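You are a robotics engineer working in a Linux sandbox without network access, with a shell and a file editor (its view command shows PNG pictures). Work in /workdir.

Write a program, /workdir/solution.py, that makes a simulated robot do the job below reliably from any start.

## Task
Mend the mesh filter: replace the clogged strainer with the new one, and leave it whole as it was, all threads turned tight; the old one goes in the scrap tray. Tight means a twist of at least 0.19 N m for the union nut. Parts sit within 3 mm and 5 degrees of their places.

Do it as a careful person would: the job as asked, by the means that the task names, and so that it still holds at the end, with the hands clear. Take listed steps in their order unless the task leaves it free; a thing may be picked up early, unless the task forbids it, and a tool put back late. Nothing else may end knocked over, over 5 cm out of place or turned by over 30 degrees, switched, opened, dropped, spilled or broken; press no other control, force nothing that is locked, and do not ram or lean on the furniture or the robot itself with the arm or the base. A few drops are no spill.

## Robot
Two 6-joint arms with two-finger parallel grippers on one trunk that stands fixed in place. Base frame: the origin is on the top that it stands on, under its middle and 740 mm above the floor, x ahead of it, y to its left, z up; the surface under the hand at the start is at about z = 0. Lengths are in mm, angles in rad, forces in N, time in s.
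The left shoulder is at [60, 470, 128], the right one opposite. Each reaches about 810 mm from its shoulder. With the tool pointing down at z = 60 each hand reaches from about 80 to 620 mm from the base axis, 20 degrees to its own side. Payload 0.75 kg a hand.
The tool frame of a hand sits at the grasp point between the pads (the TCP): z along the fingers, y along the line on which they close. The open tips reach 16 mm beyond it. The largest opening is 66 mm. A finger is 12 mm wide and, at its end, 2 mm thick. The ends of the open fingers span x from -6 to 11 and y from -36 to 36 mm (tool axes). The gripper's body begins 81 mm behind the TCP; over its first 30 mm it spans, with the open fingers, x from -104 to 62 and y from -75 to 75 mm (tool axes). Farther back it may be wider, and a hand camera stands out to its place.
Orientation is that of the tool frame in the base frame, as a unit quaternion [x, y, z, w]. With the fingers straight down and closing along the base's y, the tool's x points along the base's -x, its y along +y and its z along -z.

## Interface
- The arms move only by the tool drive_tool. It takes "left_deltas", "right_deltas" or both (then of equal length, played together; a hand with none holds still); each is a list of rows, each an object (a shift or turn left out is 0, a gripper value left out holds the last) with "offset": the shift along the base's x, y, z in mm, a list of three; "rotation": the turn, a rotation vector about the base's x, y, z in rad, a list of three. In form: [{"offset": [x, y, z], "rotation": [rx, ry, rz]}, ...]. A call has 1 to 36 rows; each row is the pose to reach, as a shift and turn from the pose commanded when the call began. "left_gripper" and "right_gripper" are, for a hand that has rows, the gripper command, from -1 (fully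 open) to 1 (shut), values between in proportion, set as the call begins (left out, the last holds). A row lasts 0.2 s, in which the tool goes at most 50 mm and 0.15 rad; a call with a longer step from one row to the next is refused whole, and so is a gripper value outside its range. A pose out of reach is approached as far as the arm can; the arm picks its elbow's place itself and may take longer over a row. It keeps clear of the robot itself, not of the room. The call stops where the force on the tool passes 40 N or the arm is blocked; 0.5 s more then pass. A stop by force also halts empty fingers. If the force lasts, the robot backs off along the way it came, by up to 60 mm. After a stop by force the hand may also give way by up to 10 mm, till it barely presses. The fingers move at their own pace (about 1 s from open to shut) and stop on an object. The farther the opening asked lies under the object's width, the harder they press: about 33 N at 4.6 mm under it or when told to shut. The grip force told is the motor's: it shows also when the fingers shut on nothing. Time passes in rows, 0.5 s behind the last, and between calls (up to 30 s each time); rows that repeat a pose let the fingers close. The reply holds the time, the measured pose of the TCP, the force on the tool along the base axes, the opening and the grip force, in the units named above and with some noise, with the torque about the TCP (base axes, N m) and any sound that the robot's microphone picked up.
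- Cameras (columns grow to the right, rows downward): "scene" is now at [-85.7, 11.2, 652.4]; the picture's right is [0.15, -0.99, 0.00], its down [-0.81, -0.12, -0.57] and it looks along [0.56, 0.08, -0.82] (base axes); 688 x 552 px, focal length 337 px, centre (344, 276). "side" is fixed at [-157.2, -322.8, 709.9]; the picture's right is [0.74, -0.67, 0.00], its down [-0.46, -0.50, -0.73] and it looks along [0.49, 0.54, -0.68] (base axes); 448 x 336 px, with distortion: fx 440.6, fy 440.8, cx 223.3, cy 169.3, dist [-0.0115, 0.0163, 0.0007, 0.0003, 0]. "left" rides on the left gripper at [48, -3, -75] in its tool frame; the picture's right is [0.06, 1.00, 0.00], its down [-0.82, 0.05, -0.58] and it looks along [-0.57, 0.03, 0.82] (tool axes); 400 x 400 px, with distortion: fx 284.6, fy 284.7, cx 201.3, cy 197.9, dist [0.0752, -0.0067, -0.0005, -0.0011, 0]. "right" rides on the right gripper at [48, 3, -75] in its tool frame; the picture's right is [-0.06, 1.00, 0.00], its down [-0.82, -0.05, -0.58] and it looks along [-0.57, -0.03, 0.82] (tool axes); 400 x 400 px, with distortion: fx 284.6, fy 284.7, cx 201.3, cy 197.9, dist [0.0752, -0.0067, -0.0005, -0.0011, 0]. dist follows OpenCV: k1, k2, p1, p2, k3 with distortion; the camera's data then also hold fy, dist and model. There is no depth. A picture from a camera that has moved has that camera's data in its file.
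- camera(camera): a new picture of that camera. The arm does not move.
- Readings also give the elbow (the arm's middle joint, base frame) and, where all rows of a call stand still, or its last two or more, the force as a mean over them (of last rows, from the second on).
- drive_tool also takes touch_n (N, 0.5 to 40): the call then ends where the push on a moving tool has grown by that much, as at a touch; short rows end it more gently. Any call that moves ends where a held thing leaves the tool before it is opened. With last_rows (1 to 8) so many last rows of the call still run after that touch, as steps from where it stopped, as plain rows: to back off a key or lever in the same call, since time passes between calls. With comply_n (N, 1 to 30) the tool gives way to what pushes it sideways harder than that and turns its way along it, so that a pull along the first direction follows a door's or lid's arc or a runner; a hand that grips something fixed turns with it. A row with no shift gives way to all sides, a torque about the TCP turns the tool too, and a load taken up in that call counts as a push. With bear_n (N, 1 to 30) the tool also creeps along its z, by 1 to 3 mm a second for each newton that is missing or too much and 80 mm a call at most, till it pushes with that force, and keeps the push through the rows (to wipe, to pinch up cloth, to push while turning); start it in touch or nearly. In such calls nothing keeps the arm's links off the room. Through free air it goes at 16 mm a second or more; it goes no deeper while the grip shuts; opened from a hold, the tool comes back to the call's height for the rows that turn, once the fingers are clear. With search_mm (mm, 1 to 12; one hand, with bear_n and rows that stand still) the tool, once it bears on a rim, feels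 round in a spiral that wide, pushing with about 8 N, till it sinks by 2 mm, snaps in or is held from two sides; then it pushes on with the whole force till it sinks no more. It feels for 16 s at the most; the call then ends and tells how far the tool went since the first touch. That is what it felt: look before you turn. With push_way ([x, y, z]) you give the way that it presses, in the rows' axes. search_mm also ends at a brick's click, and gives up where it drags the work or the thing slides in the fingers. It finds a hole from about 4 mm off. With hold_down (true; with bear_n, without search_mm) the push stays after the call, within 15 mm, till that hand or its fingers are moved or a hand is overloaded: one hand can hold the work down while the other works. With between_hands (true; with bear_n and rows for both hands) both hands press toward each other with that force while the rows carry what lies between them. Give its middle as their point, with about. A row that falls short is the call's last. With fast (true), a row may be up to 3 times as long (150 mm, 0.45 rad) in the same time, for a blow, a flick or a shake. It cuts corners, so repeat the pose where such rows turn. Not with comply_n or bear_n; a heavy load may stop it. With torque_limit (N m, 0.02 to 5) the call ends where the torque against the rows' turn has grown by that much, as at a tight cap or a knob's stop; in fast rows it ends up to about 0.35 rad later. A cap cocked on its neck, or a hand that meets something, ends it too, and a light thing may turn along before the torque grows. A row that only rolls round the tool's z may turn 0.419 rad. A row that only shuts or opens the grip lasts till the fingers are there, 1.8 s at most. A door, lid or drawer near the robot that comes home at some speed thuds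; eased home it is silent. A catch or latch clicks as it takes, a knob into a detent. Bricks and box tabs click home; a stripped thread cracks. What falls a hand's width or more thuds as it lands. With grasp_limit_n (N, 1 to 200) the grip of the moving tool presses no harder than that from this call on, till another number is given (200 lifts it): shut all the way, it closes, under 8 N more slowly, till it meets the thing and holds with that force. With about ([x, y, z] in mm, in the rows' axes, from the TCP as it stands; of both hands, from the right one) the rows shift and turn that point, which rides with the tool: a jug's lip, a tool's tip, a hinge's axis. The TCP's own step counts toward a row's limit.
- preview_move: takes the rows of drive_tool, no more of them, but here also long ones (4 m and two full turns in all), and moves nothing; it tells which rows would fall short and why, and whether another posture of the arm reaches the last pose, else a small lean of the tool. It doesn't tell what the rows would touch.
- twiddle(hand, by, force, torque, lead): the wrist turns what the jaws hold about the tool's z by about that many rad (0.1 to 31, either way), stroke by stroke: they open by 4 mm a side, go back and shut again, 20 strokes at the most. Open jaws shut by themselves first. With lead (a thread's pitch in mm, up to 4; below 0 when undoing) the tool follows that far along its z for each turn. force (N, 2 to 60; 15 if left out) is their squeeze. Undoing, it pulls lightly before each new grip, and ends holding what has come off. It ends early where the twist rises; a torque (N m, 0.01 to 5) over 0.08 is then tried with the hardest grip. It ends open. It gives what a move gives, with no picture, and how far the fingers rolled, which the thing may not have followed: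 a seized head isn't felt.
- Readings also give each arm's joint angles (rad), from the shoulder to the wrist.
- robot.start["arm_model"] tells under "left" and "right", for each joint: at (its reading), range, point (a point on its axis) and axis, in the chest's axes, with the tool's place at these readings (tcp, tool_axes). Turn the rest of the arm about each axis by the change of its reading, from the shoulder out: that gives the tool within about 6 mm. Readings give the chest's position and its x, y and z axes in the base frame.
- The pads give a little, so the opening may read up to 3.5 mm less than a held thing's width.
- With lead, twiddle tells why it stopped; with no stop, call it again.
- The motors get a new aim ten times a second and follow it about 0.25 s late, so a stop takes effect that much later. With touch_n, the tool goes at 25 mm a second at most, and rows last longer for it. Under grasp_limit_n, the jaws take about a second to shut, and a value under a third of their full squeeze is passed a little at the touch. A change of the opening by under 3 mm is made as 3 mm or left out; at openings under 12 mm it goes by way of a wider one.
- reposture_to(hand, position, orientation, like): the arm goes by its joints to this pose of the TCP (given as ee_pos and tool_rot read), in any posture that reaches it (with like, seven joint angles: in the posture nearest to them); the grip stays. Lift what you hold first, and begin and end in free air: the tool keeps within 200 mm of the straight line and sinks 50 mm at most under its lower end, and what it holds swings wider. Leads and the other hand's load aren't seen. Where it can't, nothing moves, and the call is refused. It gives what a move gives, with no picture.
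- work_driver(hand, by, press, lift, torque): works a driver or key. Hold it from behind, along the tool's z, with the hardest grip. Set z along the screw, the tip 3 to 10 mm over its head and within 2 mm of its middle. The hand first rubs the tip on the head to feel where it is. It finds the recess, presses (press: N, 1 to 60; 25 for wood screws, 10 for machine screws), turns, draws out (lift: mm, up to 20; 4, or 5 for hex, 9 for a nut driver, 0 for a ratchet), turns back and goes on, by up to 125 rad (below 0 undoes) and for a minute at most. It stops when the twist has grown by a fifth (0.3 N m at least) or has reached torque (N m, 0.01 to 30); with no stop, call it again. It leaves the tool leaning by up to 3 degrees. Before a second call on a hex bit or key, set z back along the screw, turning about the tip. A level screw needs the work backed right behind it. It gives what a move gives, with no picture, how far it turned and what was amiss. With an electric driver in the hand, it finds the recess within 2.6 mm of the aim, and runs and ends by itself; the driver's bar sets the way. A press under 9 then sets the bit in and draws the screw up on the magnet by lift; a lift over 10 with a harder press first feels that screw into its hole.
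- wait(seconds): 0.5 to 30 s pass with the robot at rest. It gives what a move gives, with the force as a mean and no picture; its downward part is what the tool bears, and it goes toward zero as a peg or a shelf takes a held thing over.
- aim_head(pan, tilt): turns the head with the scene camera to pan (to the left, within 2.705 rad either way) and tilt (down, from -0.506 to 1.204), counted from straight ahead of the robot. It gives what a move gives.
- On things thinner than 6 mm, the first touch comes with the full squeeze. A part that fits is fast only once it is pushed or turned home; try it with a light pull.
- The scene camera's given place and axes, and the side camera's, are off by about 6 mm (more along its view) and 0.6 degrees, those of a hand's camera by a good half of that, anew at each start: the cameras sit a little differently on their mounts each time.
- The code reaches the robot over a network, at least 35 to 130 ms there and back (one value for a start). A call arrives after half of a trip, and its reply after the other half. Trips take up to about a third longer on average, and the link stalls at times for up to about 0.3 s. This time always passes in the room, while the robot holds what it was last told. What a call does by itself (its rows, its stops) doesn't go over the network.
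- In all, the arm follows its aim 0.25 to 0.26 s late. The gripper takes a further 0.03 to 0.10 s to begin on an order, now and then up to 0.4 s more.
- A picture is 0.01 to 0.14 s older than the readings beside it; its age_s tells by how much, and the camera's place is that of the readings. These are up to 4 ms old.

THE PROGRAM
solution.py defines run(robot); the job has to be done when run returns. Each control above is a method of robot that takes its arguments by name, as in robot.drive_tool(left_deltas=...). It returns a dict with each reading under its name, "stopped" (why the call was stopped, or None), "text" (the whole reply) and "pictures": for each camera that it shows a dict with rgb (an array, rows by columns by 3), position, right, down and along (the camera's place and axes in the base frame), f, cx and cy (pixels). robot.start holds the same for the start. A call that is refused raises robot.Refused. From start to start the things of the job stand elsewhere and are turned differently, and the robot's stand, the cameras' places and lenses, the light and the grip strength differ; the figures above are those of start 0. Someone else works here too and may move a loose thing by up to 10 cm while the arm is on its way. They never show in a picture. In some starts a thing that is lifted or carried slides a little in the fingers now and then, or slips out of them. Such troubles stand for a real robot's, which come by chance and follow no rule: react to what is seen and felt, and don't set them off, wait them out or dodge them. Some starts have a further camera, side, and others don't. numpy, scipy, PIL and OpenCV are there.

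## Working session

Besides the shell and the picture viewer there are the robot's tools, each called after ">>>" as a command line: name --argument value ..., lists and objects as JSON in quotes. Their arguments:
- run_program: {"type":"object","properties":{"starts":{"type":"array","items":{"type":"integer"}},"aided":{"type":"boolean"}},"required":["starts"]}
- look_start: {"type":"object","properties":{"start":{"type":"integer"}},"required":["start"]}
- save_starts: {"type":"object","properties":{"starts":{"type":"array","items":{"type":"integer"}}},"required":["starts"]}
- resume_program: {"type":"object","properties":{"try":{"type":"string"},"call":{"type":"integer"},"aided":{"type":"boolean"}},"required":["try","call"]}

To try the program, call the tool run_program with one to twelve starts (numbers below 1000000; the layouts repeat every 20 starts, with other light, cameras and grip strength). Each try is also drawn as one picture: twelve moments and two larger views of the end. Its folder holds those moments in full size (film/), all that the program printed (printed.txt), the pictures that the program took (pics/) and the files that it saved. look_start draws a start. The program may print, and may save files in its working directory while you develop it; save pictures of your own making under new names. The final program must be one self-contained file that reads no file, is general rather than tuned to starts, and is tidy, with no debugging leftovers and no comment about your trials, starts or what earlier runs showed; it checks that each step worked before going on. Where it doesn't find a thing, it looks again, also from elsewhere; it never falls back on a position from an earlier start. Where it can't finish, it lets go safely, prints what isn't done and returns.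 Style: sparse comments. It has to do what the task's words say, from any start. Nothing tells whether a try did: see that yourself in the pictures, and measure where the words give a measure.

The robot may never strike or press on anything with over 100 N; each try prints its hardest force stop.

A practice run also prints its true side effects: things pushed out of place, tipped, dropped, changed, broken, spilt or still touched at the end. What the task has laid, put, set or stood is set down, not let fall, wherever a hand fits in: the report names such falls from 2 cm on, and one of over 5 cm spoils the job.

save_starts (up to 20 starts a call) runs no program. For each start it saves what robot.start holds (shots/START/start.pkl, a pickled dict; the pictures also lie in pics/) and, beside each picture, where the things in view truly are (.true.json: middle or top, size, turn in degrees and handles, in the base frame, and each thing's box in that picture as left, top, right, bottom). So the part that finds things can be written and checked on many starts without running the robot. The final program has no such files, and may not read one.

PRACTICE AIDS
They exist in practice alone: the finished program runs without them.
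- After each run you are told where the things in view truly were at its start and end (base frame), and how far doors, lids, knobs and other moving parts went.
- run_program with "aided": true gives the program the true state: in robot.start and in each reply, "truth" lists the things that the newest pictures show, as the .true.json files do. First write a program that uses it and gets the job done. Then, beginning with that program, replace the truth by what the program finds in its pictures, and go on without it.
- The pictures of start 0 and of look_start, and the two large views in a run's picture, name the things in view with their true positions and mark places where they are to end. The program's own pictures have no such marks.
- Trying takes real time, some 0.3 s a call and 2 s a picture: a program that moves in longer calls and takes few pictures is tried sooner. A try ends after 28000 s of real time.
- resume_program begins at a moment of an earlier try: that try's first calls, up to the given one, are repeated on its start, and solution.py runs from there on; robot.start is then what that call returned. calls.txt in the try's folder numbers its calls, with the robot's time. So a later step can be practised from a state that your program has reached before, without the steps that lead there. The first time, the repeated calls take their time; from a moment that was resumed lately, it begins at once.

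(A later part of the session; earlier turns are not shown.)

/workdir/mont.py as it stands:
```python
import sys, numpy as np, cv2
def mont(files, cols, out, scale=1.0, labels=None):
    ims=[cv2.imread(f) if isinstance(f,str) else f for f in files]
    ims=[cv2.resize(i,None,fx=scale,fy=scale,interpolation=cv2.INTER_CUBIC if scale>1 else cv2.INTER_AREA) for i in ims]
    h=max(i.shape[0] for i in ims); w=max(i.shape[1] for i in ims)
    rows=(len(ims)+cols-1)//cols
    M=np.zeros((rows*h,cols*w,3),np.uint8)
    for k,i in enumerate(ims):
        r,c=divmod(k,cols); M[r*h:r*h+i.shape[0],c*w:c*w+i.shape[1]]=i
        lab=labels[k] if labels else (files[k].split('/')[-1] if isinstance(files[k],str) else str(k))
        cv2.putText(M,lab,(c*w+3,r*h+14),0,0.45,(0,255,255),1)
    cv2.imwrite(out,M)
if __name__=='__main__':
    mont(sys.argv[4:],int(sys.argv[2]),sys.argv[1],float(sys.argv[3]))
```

View /workdir/v/a.png

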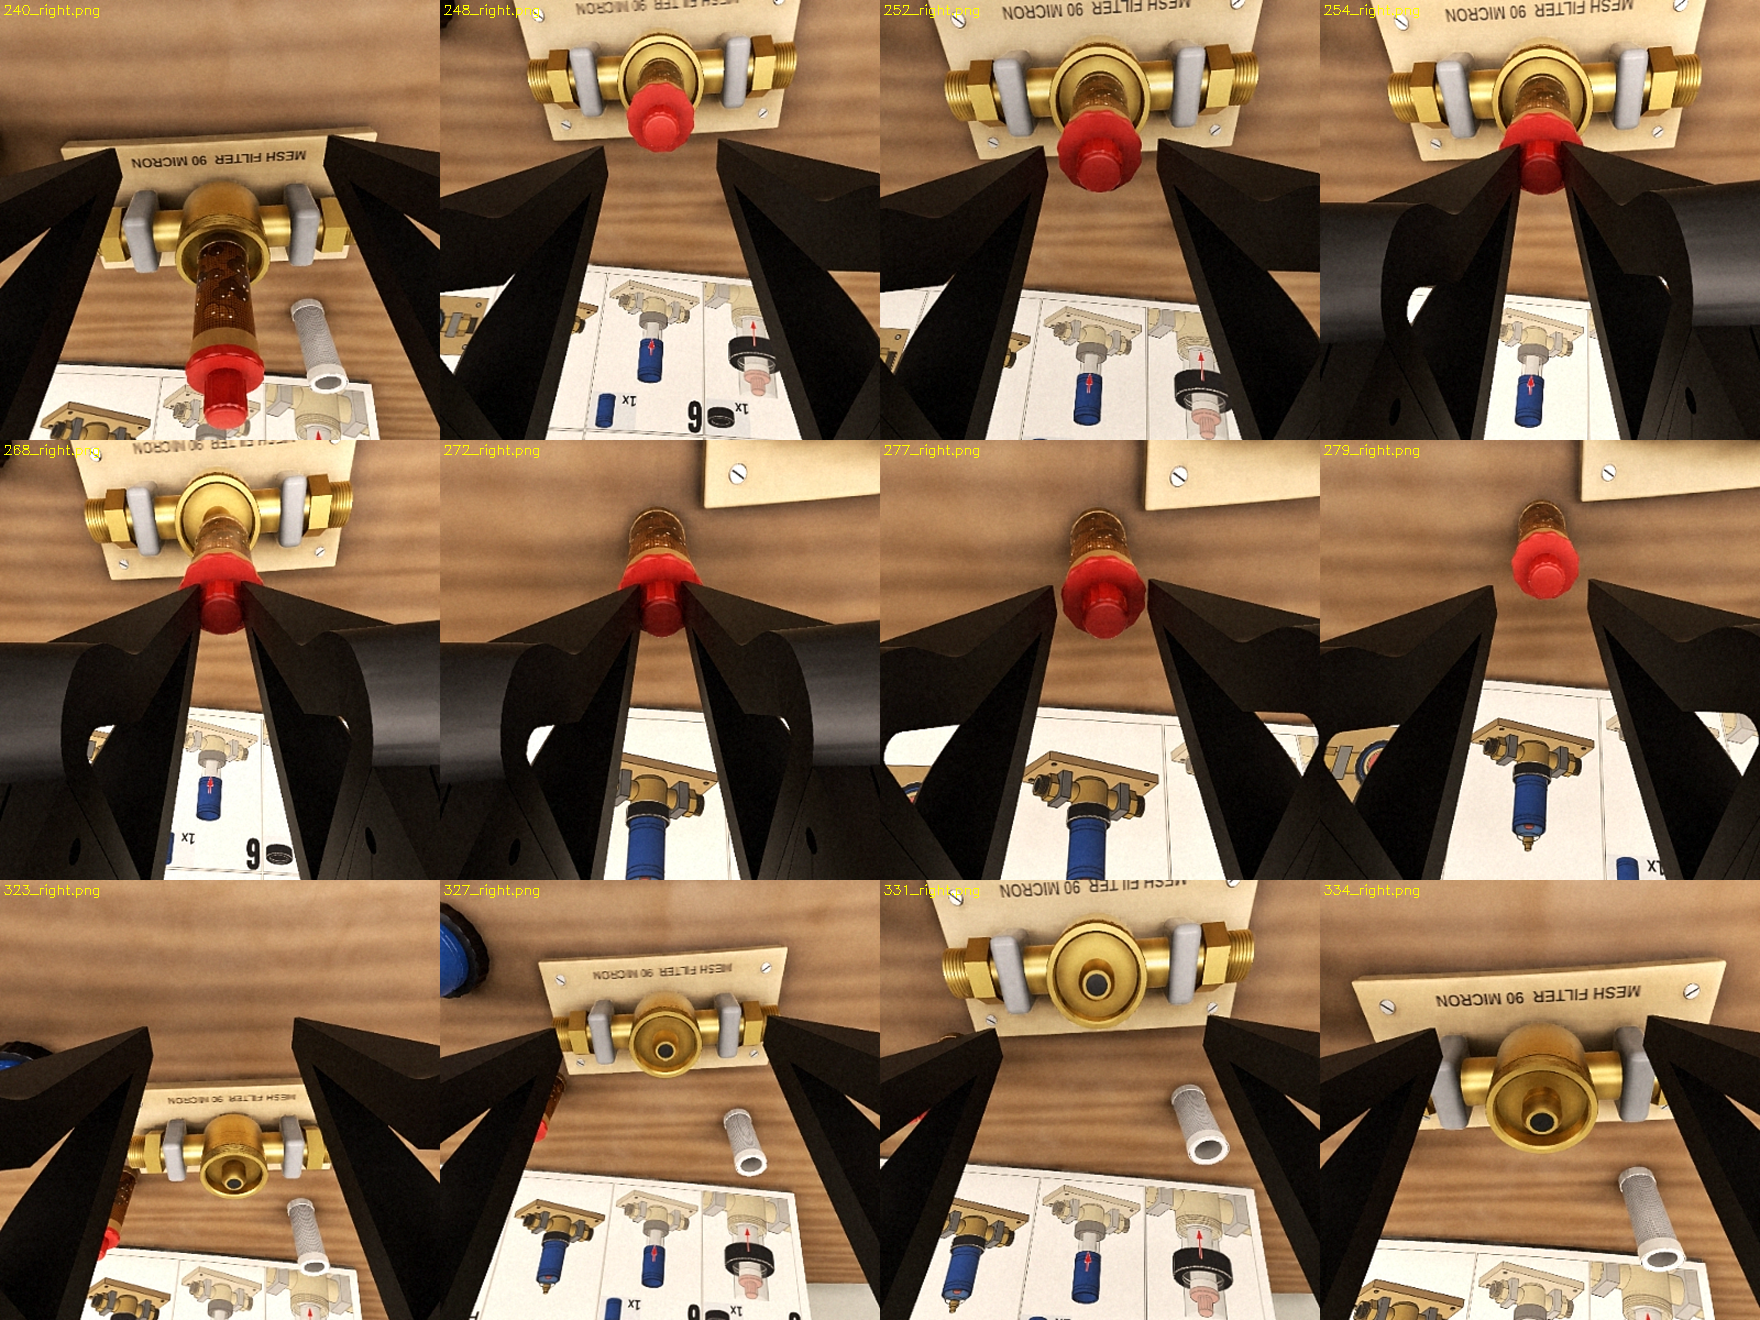

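```bash
cd /workdir; ls; ls runs; cat dev.py; cat geo.py; cat trk.py; cat solution.py
```

```text
__pycache__
dev.py
geo.py
mont.py
pics
runs
shots
solution.py
start0
trk.py
v
zoom.py
002_start3
003_start3
004_start3
005_start3
006_start3
007_start3
008_start3
009_start3
010_start3
import numpy as np, pickle, sys
from scipy.spatial.transform import Rotation as Rot
from trk import *
np.set_printoptions(precision=2,suppress=True,linewidth=200)
DOWN=Rot.from_quat([0,1,0,0]).as_matrix()
def ori(yaw=0.,tilt=0.): return rv([0,0,yaw])@rv([0,-tilt,0])@DOWN
def lg(R): return Rot.from_matrix(R).as_rotvec()
class Dev:
    def __init__(s,robot,h='right',E=None):
        s.r=robot;s.last=robot.start;s.h=h;s.log=[];s.truth=robot.start.get('truth')
        s.E=E or {'left':(np.eye(3),np.zeros(3)),'right':(np.eye(3),np.zeros(3))}
    def read(s): return np.array(s.last[s.h+'_ee_pos']),Rot.from_quat(s.last[s.h+'_tool_rot']).as_matrix()
    def pose(s):
        p,R=s.read();E,e=s.E[s.h];return p+e,E@R
    def show(s,tag):
        L=s.last;h=s.h;p,R=s.pose()
        print(tag,'p',p,'z',R[:,2]*57.3,'roll',L[h+'_joint angles'][6],'F',L[h+'_force'],'T',L[h+'_wrist_torque'],'w',L[h+'_width'],L[h+'_finger_force'],'t',L['time'],L['stopped'] or '',*[l for l in L['text'].split('\n') if not l.startswith(('left','right','time','chest','head'))])
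    def rel(s,d=(0,0,0),rot=(0,0,0),step=30,rstep=.13,extra=1,grip=None,quiet=False,**kw):
        d=np.array(d,float);rot=np.array(rot,float)
        n=int(max(1,np.ceil(np.linalg.norm(d)/step),np.ceil(np.linalg.norm(rot)/rstep)))
        n=min(n,36-extra)
        rows=[dict(offset=list(d*(i+1)/n),rotation=list(rot*(i+1)/n)) for i in range(n)]
        rows+=[rows[-1]]*extra
        if grip is not None: kw[s.h+'_gripper']=grip
        s.last=s.r.drive_tool(**{s.h+'_deltas':rows},**kw)
        if not quiet: s.show('rel')
    def go(s,p,R,n=3,tol=.6,**kw):
        for i in range(n):
            p0,R0=s.pose()
            if i and np.linalg.norm(p-p0)<tol and np.linalg.norm(lg(R@R0.T))<.006: break
            s.rel(np.array(p)-p0,lg(R@R0.T),quiet=True,**kw)
        s.show('go%d'%i)
    def grip(s,w,**kw):
        s.rel(grip=float(np.clip(1-w/33,-1,1)),**kw)
    def snap(s,c=None,tag=''):
        c=c or s.h
        r=s.r.camera(camera=c);d=r['pictures'][c];s.truth=r.get('truth')
        s.log.append(dict(cam=c,tag=tag,pic=d,last={k:v for k,v in s.last.items() if k not in('pictures','text')},truth=r.get('truth')))
        return d
    def tr(s,*names):
        for t in s.truth or []:
            if not names or any(n in t['name'] for n in names): print('   ',t['name'],t.get('centre'),'yaw',t.get('yaw'),'tilt',t.get('tilt'),t.get('foot_top_z'))
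    def calib(s,F,**kw):
        d=s.snap();R,t=camRt(d);p,_=s.read();E,e=s.E[s.h]
        o=track_plate(d,F,R=E@R,t=p+e+E@(t-p),**kw)
        if o is None: print('no plate');return
        E=o['R']@R.T;e=o['t']+E@(p-t)-p
        s.E[s.h]=(E,e);print('calib',o['n'],np.degrees(lg(E)),e)
    def call(s,name,**kw):
        s.last=getattr(s.r,name)(**kw);s.show(name)
    def save(s): pickle.dump(s.log,open('log.pkl','wb'))
def roll(s,a,dz=0.,**kw):
    p,R=s.read()
    s.rel(-R[:,2]*dz,R[:,2]*a,rstep=.4,**kw)
Dev.roll=roll
import numpy as np, json, cv2
from scipy.spatial.transform import Rotation as Rot
def loadcam(f):
    d=json.load(open(f.replace('.png','.json')))
    d['rgb']=cv2.imread(f.replace('.json','.png'))[:,:,::-1].copy()
    return d
def camRt(d):
    R=np.array([d['right'],d['down'],d['along']]).T
    u,_,v=np.linalg.svd(R)
    return u@v,np.array(d['position'],float)
def proj(d,P,R=None,t=None):
    if R is None: R,t=camRt(d)
    q=(np.asarray(P,float)-t)@R
    x,y=q[...,0]/q[...,2],q[...,1]/q[...,2]
    if 'dist' in d:
        k1,k2,p1,p2,k3=d['dist']; r2=x*x+y*y; g=1+k1*r2+k2*r2**2+k3*r2**3
        x,y=x*g+2*p1*x*y+p2*(r2+2*x*x),y*g+p1*(r2+2*y*y)+2*p2*x*y
    return np.stack([d['f']*x+d['cx'],d.get('fy',d['f'])*y+d['cy']],-1)
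def ray(d,uv):
    K=np.array([[d['f'],0,d['cx']],[0,d.get('fy',d['f']),d['cy']],[0,0,1]])
    xy=cv2.undistortPoints(np.array(uv,float).reshape(-1,1,2),K,np.array(d.get('dist',[0.]*5))).reshape(-1,2)
    return np.c_[xy,np.ones(len(xy))]
import numpy as np, cv2
from scipy.spatial.transform import Rotation as Rot
from scipy.ndimage import map_coordinates
from geo import proj, camRt, loadcam
Z=np.array([0,0,1.])
def rv(v): return Rot.from_rotvec(v).as_matrix()
def line(a,b,step=3.):
    a,b=np.array(a,float),np.array(b,float); n=max(2,int(np.linalg.norm(b-a)/step))
    s=(np.arange(n)+.5)/n
    return a+s[:,None]*(b-a), np.tile((b-a)/np.linalg.norm(b-a),(n,1))
def circle(c,r,n=24):
    a=np.arange(n)*2*np.pi/n
    u=np.stack([np.cos(a),np.sin(a),0*a],1)
    return np.array(c,float)+r*u, np.cross(Z,u)
def hidden_cyl(C,P,r,z0,z1,c=(0,0)):
    s=np.linspace(0.02,0.7,60)[:,None,None]
    Q=P+s*(C-P)
    return ((np.hypot(Q[...,0]-c[0],Q[...,1]-c[1])<r)&(Q[...,2]>z0)&(Q[...,2]<z1)).any(0)
def hidden_box(C,P,lo,hi):
    D=C-P; D=np.where(abs(D)<1e-9,1e-9,D)
    a,b=(np.array(lo)-P)/D,(np.array(hi)-P)/D
    t0,t1=np.minimum(a,b).max(1),np.maximum(a,b).min(1)
    return (t1>t0)&(t1>0)&(t0<1)
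def plate_model(a=45,b=85,z=10,sa=33,sb=73,sr=3.6):
    c=[(-a,-b,z),(a,-b,z),(a,b,z),(-a,b,z)]
    L=[line(c[i],c[(i+1)%4]) for i in range(4)]
    S=[circle((s*sa,t*sb,z+.5),sr,10) for s in(-1,1) for t in(-1,1)]
    P=np.vstack([l[0] for l in L+S]);T=np.vstack([l[1] for l in L+S])
    ch=np.r_[np.zeros(sum(len(l[0]) for l in L),int),np.ones(40,int)]
    return P,T,ch
def sample(F,uv):
    return map_coordinates(F,[uv[...,1],uv[...,0]],order=1,mode='nearest')
def normals(d,P,T,R,t):
    uv=proj(d,P,R,t); e=proj(d,P+T*.1,R,t)-uv
    e/=np.linalg.norm(e,axis=1,keepdims=True)+1e-12
    return uv,np.stack([-e[:,1],e[:,0]],1)
def track_plate(d,F,yaw=0.,R=None,t=None,wide=40,top=160,model=None,dbg=None):
    """camera pose (R,t) in the base frame, given that the plate is at F"""
    if R is None: R,t=camRt(d)
    im=np.log(cv2.GaussianBlur(d['rgb'].astype(np.float32),(0,0),0.7)+20)
    lin=cv2.GaussianBlur(d['rgb'].astype(np.float32),(0,0),0.7)
    feats=[lin[...,1]/np.median(lin[...,1]),lin[...,2]/np.median(lin[...,1])]
    dark=cv2.dilate((lin.max(2)<45).astype(np.uint8),np.ones((5,5),np.uint8)).astype(np.float32)
    P0,T0,ch0=model or plate_model()
    Y=rv([0,0,yaw]);F=np.array([F[0],F[1],0.])
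    C=(t-F)@Y
    vis=~(hidden_cyl(C,P0,31,10,68)|hidden_cyl(C,P0,25,60,top)|hidden_box(C,P0,(-23,-78,11),(23,78,50)))
    P,T,ch=P0[vis]@Y.T+F,T0[vis]@Y.T,ch0[vis]
    H,W=dark.shape
    if wide>6:
        best=(-1,)
        g=[(cv2.Sobel(f,cv2.CV_32F,1,0,ksize=3)/8,cv2.Sobel(f,cv2.CV_32F,0,1,ksize=3)/8) for f in [cv2.GaussianBlur(f,(0,0),1.2) for f in feats]]
        ok=1-dark
        sh=np.arange(-wide,wide+1,2.)
        for roll in np.radians([-6,-4,-2,0,2,4,6]):
            R1=R@rv([0,0,roll]); uv,n=normals(d,P,T,R1,t)
            U=np.rint(uv[:,0,None,None]+sh[None,None,:]+0*sh[None,:,None]).astype(int);V=np.rint(uv[:,1,None,None]+sh[None,:,None]+0*sh[None,None,:]).astype(int)
            ins=(U>=0)&(U<W)&(V>=0)&(V<H);U=U.clip(0,W-1);V=V.clip(0,H-1)
            s=-(g[0][0][V,U]*n[:,0,None,None]+g[0][1][V,U]*n[:,1,None,None])*ins*ok[V,U]
            s=np.clip(s,-0.02,0.1)[ch==0].sum(0)
            i,j=np.unravel_index(s.argmax(),s.shape)
            if s[i,j]>best[0]: best=(s[i,j],R1,sh[j],sh[i],uv)
        _,R1,du,dv,uv=best
        tgt=uv+[du,dv]
        ins=(tgt>0).all(1)&(tgt<W).all(1)
        if ins.sum()<10: return None
        for _ in range(3):
            u0=proj(d,P[ins],R1,t);J=np.stack([(proj(d,P[ins],rv(e*1e-4)@R1,t)-u0).ravel()/1e-4 for e in np.eye(3)],1)
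            R1=rv(np.linalg.lstsq(J,(tgt[ins]-u0).ravel(),rcond=None)[0])@R1
        R=R1
    x=np.zeros(6)
    pose=lambda x:(rv(x[:3])@R,t+x[3:])
    prior=1/np.r_[[0.05]*3,[8.]*3]
    for rng in (7,5,3,2,2,2):
        uv,n=normals(d,P,T,*pose(x))
        s=np.arange(-rng-1,rng+1.01,.25)
        Q=uv[:,None]+s[None,:,None]*n[:,None]
        prof=np.where(ch[:,None]==0,sample(feats[0],Q),sample(feats[1],Q))
        g=prof[:,:-8]-prof[:,8:]; s2=s[4:-4]
        k=g.argmax(1); gi=g[np.arange(len(k)),k]
        w0=np.clip(g-0.6*gi[:,None],0,None)*(abs(s2[None]-s2[k][:,None])<1.6)
        off=(w0*s2).sum(1)/(w0.sum(1)+1e-9)
        m=uv+off[:,None]*n
        ok=(gi>0.08)&(k>0)&(k<len(s2)-1)&(m>2).all(1)&(m[:,0]<W-3)&(m[:,1]<H-3)&((sample(dark,m)<.5)|(ch==1))
        if ok.sum()<12: return None
        f=lambda x:((proj(d,P[ok],*pose(x))-m[ok])*n[ok]).sum(1)
        for it in range(4):
            r=f(x);J=np.stack([(f(x+e)-r)/1e-4 for e in np.eye(6)*1e-4],1)
            c=max(0.7,rng*.4);w=1/(1+(r/c*2)**2)/0.3**2
            A=J.T@(J*w[:,None])+np.diag(prior**2)
            x=x-np.linalg.solve(A,J.T@(w*r)+prior**2*x)
    r=f(x);inl=abs(r)<0.8
    if dbg is not None:
        S=4;v=cv2.resize(d['rgb'][:,:,::-1],None,fx=S,fy=S,interpolation=cv2.INTER_CUBIC)
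        for p in proj(d,P,*pose(x)): cv2.circle(v,tuple(np.rint((p+.5)*S-.5).astype(int).tolist()),2,(0,0,255),-1)
        for p in m[ok][inl]: cv2.circle(v,tuple(np.rint((p+.5)*S-.5).astype(int).tolist()),2,(0,255,0),-1)
        dbg.append(v)
    Rn,tn=pose(x)
    return dict(R=Rn,t=tn,n=int(inl.sum()),rms=float(np.sqrt((r[inl]**2).mean())),cov=np.linalg.inv(A),P=P[ok][inl],m=m[ok][inl],nrm=n[ok][inl],idx=np.flatnonzero(vis)[ok][inl])
if __name__=='__main__':
    import glob,time
    from mont import mont
    D=[]
    for f in sorted(glob.glob('runs/002_start3/pics/*right.png')):
        d=loadcam(f);t0=time.time();o=track_plate(d,(280,-150),dbg=D)
        if o is None: print(f,None);continue
        R,t=camRt(d)
        print(f[-13:],o['n'],round(o['rms'],2),np.degrees(Rot.from_matrix(o['R']@R.T).as_rotvec()).round(2),(o['t']-t).round(1),np.sqrt(np.diag(o['cov'])*np.r_[[57.3**2]*3,1,1,1]).round(2),round(time.time()-t0,2))
    mont(D,4,'v/a.png',0.3)
import sys; sys.path.insert(0,'/workdir')
from dev import *
def run(robot):
    D=Dev(robot,E={'right':(rv(np.radians([-.27,-1.9,2.0])),np.array([4.3,.5,1.])+[-5.5,1.9,-17.3])});F=np.array([280,-150,0.])
    D.last=robot.wait(seconds=.5)
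    D.rel([0,0,70]);D.go(F+[0,0,150],ori());D.grip(36);D.snap()
    D.go(F+[0,0,118.5],ori(),step=8);D.snap()
    D.grip(0,grasp_limit_n=20);D.snap();D.tr('plug','clog')
    for z in (122,126,132,150):
        D.go(F+[0,0,z],ori(),n=2,step=4);D.snap('side');D.tr('plug','clog')
    D.snap()
    P=np.array([330,-260,0.])
    D.go(P+[0,0,150],ori(),n=1)
    D.go(P+[0,0,25],ori(),n=2);D.snap()
    D.rel([0,0,-25],step=2,touch_n=4);D.snap('side');D.tr('plug')
    D.grip(30);D.snap();D.tr('plug')
    D.rel([0,0,40]);D.snap();D.tr('plug')
    D.rel([0,0,110]);D.grip(46)
    D.go(F+[-50,0,150],ori());D.snap()
    D.go(F+[0,0,130],ori());D.snap()
    D.go(F+[0,0,90],ori(),step=8);D.snap()
    D.grip(0,grasp_limit_n=15);D.snap();D.tr('clog')
    for z in (94,98,104,112,130):
        D.go(F+[0,0,z],ori(),n=2,step=4);D.snap();D.tr('clog')
    P=np.array([150,-150,0.])
    D.go(P+[0,0,130],ori(),n=1);D.snap()
    D.go(P+[0,0,50],ori(),n=2);D.snap()
    D.rel([0,0,-25],step=2,touch_n=4);D.snap('side');D.tr('clog')
    D.grip(46);D.snap();D.tr('clog')
    D.rel([0,0,80]);D.snap();D.grip(66)
    for off,yaw in (([-50,0,150],0),([0,0,120],0),([-40,0,70],0)):
        D.go(F+off,ori(yaw),n=2);D.snap()
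    D.tr()
    D.save()
```

View /workdir/start0/pics/000_scene.png

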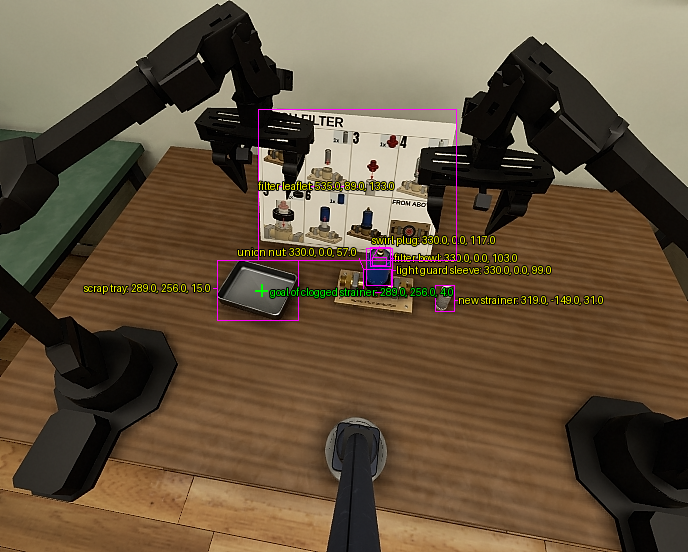

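```bash
cd /workdir; ls runs/010_start3 runs/010_start3/pics runs/010_start3/film; cat runs/010_start3/printed.txt | cut -c1-260 | head -80; cat shots/3/pics/*scene.true.json | head -150
```

```text
runs/010_start3:
calls.txt
film
film.png
log.pkl
pics
printed.txt
solution.py

runs/010_start3/film:
00_179s.png
01_189s.png
02_199s.png
03_211s.png
04_222s.png
05_234s.png
06_247s.png
07_260s.png
08_275s.png
09_290s.png
10_305s.png
11_309s.png

runs/010_start3/pics:
240_right.json
240_right.png
248_right.json
248_right.png
252_right.json
252_right.png
254_right.json
254_right.png
257_side.json
257_side.png
261_side.json
261_side.png
264_side.json
264_side.png
267_side.json
267_side.png
268_right.json
268_right.png
272_right.json
272_right.png
274_side.json
274_side.png
277_right.json
277_right.png
279_right.json
279_right.png
285_right.json
285_right.png
289_right.json
289_right.png
294_right.json
294_right.png
296_right.json
296_right.png
299_right.json
299_right.png
302_right.json
302_right.png
305_right.json
305_right.png
308_right.json
308_right.png
312_right.json
312_right.png
314_right.json
314_right.png
317_right.json
317_right.png
319_side.json
319_side.png
321_right.json
321_right.png
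323_right.json
323_right.png
327_right.json
327_right.png
331_right.json
331_right.png
334_right.json
334_right.png
rel p [ 211.8 -149.5  140.1] z [ -0.71  -1.32 -57.28] roll 1.122 F [-0.3, -0.1, -5.2] T [0.24, -0.07, -0.02] w 65.8 0.0 t 232.7 
go2 p [ 280.5 -149.7  150.5] z [  0.07   0.08 -57.3 ] roll 0.979 F [-2.7, -3.5, -1.1] T [-0.12, 0.15, 0.02] w 65.8 0.1 t 236.1 
rel p [ 280.4 -149.4  150.4] z [ -0.05   0.07 -57.3 ] roll 0.974 F [-2.8, -4.0, 0.0] T [-0.22, 0.06, 0.02] w 35.6 0.1 t 237.4 
go2 p [ 280.1 -149.1  117.6] z [  0.07   0.07 -57.3 ] roll 0.974 F [1.4, 1.4, 1.2] T [0.2, -0.15, 0.01] w 35.6 0.0 t 241.1 
rel p [ 279.5 -149.9  117.3] z [ -0.16  -0.16 -57.3 ] roll 0.976 F [1.9, 3.0, 5.6] T [-0.2, 0.16, 0.0] w 12.7 18.4 t 242.9 
    swirl plug [280.0, -150.0, 117.0] yaw -90.0 tilt 0 [104.0, 129.0]
    clogged strainer [280.0, -150.0, 81.0] yaw -90.0 tilt 0 [50.0, 112.0]
go1 p [ 278.  -150.5  119.3] z [ -0.5   -0.51 -57.3 ] roll 0.976 F [-1.8, -1.8, -5.6] T [0.27, -0.24, -0.01] w 12.7 18.7 t 245.3 
    swirl plug [279.0, -151.0, 119.0] yaw -89.0 tilt 1 [106.0, 132.0]
    clogged strainer [279.0, -151.0, 83.0] yaw -89.0 tilt 1 [52.0, 115.0]
go1 p [ 279.2 -149.9  124.9] z [ -0.16  -0.39 -57.3 ] roll 0.972 F [0.0, -0.7, -6.8] T [0.18, -0.11, 0.03] w 12.7 17.8 t 247.6 
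    swirl plug [280.0, -150.0, 124.0] yaw -89.0 tilt 1 [112.0, 137.0]
    clogged strainer [280.0, -150.0, 89.0] yaw -89.0 tilt 1 [58.0, 120.0]
go1 p [ 282.2 -150.3  133.8] z [  0.4    0.43 -57.3 ] roll 0.972 F [1.7, 3.3, -4.2] T [0.27, -0.13, -0.02] w 12.7 18.4 t 249.8 
    swirl plug [283.0, -151.0, 133.0] yaw -90.0 tilt 1 [120.0, 146.0]
    clogged strainer [283.0, -150.0, 98.0] yaw -90.0 tilt 1 [66.0, 129.0]
go1 p [ 280.1 -147.6  151.3] z [  0.29   0.31 -57.3 ] roll 0.981 F [4.6, 7.8, 0.8] T [-0.23, 0.09, 0.01] w 12.7 18.1 t 252.7 
    swirl plug [281.0, -148.0, 151.0] yaw -90.0 tilt 1 [138.0, 164.0]
    clogged strainer [281.0, -148.0, 115.0] yaw -90.0 tilt 1 [84.0, 147.0]
go0 p [ 330.5 -259.4  152.8] z [ -0.17   0.64 -57.3 ] roll 0.661 F [9.2, 6.8, 1.1] T [-0.11, 0.03, 0.02] w 12.7 18.4 t 254.7 
go1 p [ 337.  -255.2   66.7] z [  3.57   2.89 -57.12] roll 0.66 F [-2.0, -1.1, 2.3] T [0.1, -0.35, 0.06] w 13.0 18.5 t 257.6 stopped in row 3 (right hand): the force on the tool passed its limit at 59 N (the readings are from after the stop); the commanded pos
rel p [ 336.3 -255.8   66.9] z [  3.45   2.77 -57.13] roll 0.656 F [-2.0, -0.5, -0.8] T [0.11, -0.27, 0.04] w 12.7 19.0 t 258.9 stopped in row 3 (right hand): the force on the tool changed by as much as was asked; the commanded pose now lies on the row's line,
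    swirl plug [337.0, -257.0, 67.0] yaw -90.0 tilt 1 [54.0, 80.0]
rel p [ 336.1 -255.9   67. ] z [  3.34   2.77 -57.14] roll 0.656 F [-1.2, 0.2, -0.7] T [0.13, -0.24, 0.0] w 29.9 0.0 t 260.2  stops so far: 2, the hardest at 59 N
    swirl plug [338.0, -256.0, 67.0] yaw -90.0 tilt 0 [54.0, 79.0]
rel p [ 334.  -256.9   99.6] z [  2.32   2.06 -57.22] roll 0.656 F [-0.1, 0.3, -6.5] T [0.17, -0.21, 0.0] w 29.9 0.0 t 261.4  stops so far: 2, the hardest at 59 N
    swirl plug [338.0, -256.0, 67.0] yaw -90.0 tilt 0 [54.0, 79.0]
rel p [ 336.6 -254.2  210.1] z [  2.31   2.18 -57.21] roll 0.668 F [-0.4, 0.3, -5.0] T [0.22, -0.15, 0.02] w 29.9 0.0 t 263.1  stops so far: 2, the hardest at 59 N
rel p [ 336.8 -254.2  211.3] z [  2.32   2.29 -57.21] roll 0.674 F [-2.2, -0.5, -5.2] T [0.17, -0.17, -0.03] w 45.8 0.1 t 264.3  stops so far: 2, the hardest at 59 N
go2 p [ 229.3 -149.9  148.6] z [ -0.16  -0.16 -57.3 ] roll 1.082 F [-3.3, -5.4, -1.6] T [-0.25, 0.06, 0.0] w 45.8 0.2 t 268.3  stops so far: 2, the hardest at 59 N
go2 p [ 280.4 -149.3  130.3] z [  0.3   -0.27 -57.3 ] roll 0.976 F [-5.0, -7.1, -3.6] T [0.27, -0.1, 0.01] w 45.8 0.1 t 271.8  stops so far: 2, the hardest at 59 N
go2 p [ 277.9 -152.1   86.5] z [ -0.5   -0.51 -57.3 ] roll 0.967 F [-5.0, -6.5, -3.3] T [0.21, -0.15, 0.0] w 45.8 0.1 t 275.9  stops so far: 2, the hardest at 59 N
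rel p [ 279.3 -152.2   87.2] z [ -0.61  -0.63 -57.29] roll 0.967 F [-2.8, -2.2, 0.1] T [-0.05, 0.04, 0.03] w 0.0 16.6 t 279.0  stops so far: 2, the hardest at 59 N
    clogged strainer [338.0, -256.0, 31.0] yaw -90.0 tilt 0 [0.0, 62.0]
go1 p [ 279.7 -149.9   89.7] z [ -0.15  -0.62 -57.3 ] roll 0.976 F [-1.5, -1.0, -4.7] T [0.21, -0.08, -0.02] w 0.0 16.4 t 281.4  stops so far: 2, the hardest at 59 N
    clogged strainer [338.0, -256.0, 31.0] yaw -90.0 tilt 0 [0.0, 62.0]
go1 p [ 280.4 -149.6  100.4] z [  0.06   0.19 -57.3 ] roll 0.969 F [-2.9, -2.2, -5.5] T [0.24, -0.17, -0.04] w 0.0 16.1 t 283.9  stops so far: 2, the hardest at 59 N
    clogged strainer [338.0, -256.0, 31.0] yaw -90.0 tilt 0 [0.0, 62.0]
go1 p [ 280.4 -149.9  103.9] z [ -0.16  -0.16 -57.3 ] roll 0.969 F [-0.6, -0.1, -6.8] T [0.22, -0.16, -0.03] w 0.0 16.4 t 285.9  stops so far: 2, the hardest at 59 N
    clogged strainer [338.0, -256.0, 31.0] yaw -90.0 tilt 0 [0.0, 62.0]
go1 p [ 281.4 -149.4  114.8] z [  0.29   0.31 -57.3 ] roll 0.972 F [-0.9, -2.2, -5.0] T [0.26, -0.1, -0.01] w 0.0 16.2 t 288.4  stops so far: 2, the hardest at 59 N
    clogged strainer [338.0, -256.0, 31.0] yaw -90.0 tilt 0 [0.0, 62.0]
go1 p [ 280.3 -150.4  130.1] z [ -0.04  -0.27 -57.3 ] roll 0.976 F [0.7, 0.7, -5.1] T [0.22, -0.18, 0.03] w 0.0 16.1 t 291.0  stops so far: 2, the hardest at 59 N
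    clogged strainer [338.0, -256.0, 31.0] yaw -90.0 tilt 0 [0.0, 62.0]
go0 p [ 150.9 -147.2  137.4] z [  0.74   0.77 -57.29] roll 1.3 F [3.5, 9.0, 1.9] T [-0.17, 0.1, -0.04] w 0.0 16.1 t 292.9  stops so far: 2, the hardest at 59 N
go1 p [ 148.2 -152.6   45.8] z [ -0.04  -0.5  -57.3 ] roll 1.288 F [-2.1, -6.8, -0.7] T [0.1, 0.03, -0.02] w 0.0 16.6 t 295.4  stops so far: 2, the hardest at 59 N
rel p [ 149.1 -150.3   41.2] z [  0.07  -0.38 -57.3 ] roll 1.286 F [-1.0, -1.1, -2.2] T [0.26, -0.14, 0.04] w 0.0 16.7 t 297.4 stopped in row 7 (right hand): the force on the tool changed by as much as was asked; the commanded pose now lies on the row's line, 
    clogged strainer [338.0, -256.0, 31.0] yaw -90.0 tilt 0 [0.0, 62.0]
rel p [ 149.5 -151.5   41.3] z [ -0.15  -0.62 -57.3 ] roll 1.279 F [-0.4, 0.0, -1.6] T [0.12, -0.09, 0.02] w 45.5 0.1 t 299.1  stops so far: 2, the hardest at 59 N
    clogged strainer [338.0, -256.0, 31.0] yaw -90.0 tilt 0 [0.0, 62.0]
rel p [ 150.3 -152.4  114.3] z [ -0.59  -1.43 -57.28] roll 1.281 F [-0.5, 0.6, -6.4] T [0.28, -0.04, -0.02] w 45.5 0.1 t 300.5  stops so far: 2, the hardest at 59 N
rel p [ 151.4 -153.1  114.9] z [ -0.13  -1.76 -57.27] roll 1.293 F [0.0, 0.9, -5.8] T [0.28, -0.02, 0.01] w 65.5 0.0 t 301.8  stops so far: 2, the hardest at 59 N
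go1 p [ 230.6 -150.1  151.5] z [  0.18  -0.04 -57.3 ] roll 1.084 F [-1.2, -5.2, 0.0] T [-0.09, 0.13, -0.02] w 65.5 0.0 t 304.2  stops so far: 2, the hardest at 59 N
go1 p [ 281.5 -147.8  119.5] z [ -0.05   0.3  -57.3 ] roll 0.97 F [-5.6, -6.9, -3.0] T [0.19, -0.25, -0.01] w 65.5 0.1 t 306.4  stops so far: 2, the hardest at 59 N
go1 p [ 240.9 -148.3   69.7] z [  0.07  -0.04 -57.3 ] roll 1.058 F [4.3, 8.4, -2.0] T [0.1, 0.01, -0.01] w 65.5 0.0 t 308.8  stops so far: 2, the hardest at 59 N
    new strainer [392.0, -83.0, 31.0] yaw -17.0 tilt 0 [0.0, 62.0]
    swirl plug [338.0, -256.0, 67.0] yaw -90.0 tilt 0 [54.0, 79.0]
    light guard sleeve [227.0, -300.0, 51.0] yaw 179.0 tilt 0 [18.0, 84.0]
    union nut [227.0, -300.0, 9.0] yaw -174.0 tilt 0 [0.0, 18.0]
    clogged strainer [338.0, -256.0, 31.0] yaw -90.0 tilt 0 [0.0, 62.0]
    sieve scrap None yaw -107.0 tilt None None
    scrap tray [158.0, 96.0, 15.0] yaw -107.0 tilt 0 [0.0, 30.0]
    filter leaflet [559.0, -234.0, 133.0] yaw -101.0 tilt 0 [0.0, 265.0]
{"time_s": 0.0, "things": [{"name": "new strainer", "centre": [392.0, -83.0, 31.0], "size": [26.0, 26.0, 62.0], "yaw": -17.0, "tilt": 0, "foot_top_z": [0.0, 62.0], "box": [370, 254, 383, 278]}, {"name": "swirl plug", "centre": [280.0, -150.0, 117.0], "size": [28.0, 28.0, 25.0], "yaw": -90.0, "tilt": 0, "foot_top_z": [104.0, 129.0], "box": [409, 278, 423, 288]}, {"name": "filter bowl", "centre": [280.0, -150.0, 103.0], "size": [45.0, 45.0, 106.0], "yaw": -90.0, "tilt": 0, "foot_top_z": [50.0, 156.0], "box": [407, 270, 427, 288]}, {"name": "light guard sleeve", "centre": [280.0, -150.0, 99.0], "size": [46.0, 46.0, 66.0], "yaw": -90.0, "tilt": 0, "foot_top_z": [66.0, 132.0], "box": [401, 270, 429, 306]}, {"name": "union nut", "centre": [280.0, -150.0, 57.0], "size": [58.0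, 58.0, 18.0], "yaw": -90.0, "tilt": 0, "foot_top_z": [48.0, 66.0], "box": [397, 288, 425, 312]}, {"name": "sieve scrap", "top": [158.0, 96.0, 4.0], "size": [144.0, 104.0], "yaw": -107.0}, {"name": "filter leaflet", "centre": [559.0, -234.0, 133.0], "size": [420.0, 193.0, 265.0], "yaw": -101.0, "tilt": 0, "foot_top_z": [0.0, 265.0], "box": [346, 118, 544, 261]}]}
```

```bash
cd /workdir; python3 mont.py v/a.png 4 1.0 runs/010_start3/pics/{240,248,252,268,277,279,285,327,331,334}_right.png; ls shots/3/pics start0/pics
```

```text
shots/3/pics:
000_left.json
000_left.png
000_left.true.json
000_right.json
000_right.png
000_right.true.json
000_scene.json
000_scene.png
000_scene.true.json
000_side.json
000_side.png
000_side.true.json

start0/pics:
000_left.json
000_left.png
000_right.json
000_right.png
000_scene.json
000_scene.png
000_side.json
000_side.png
```

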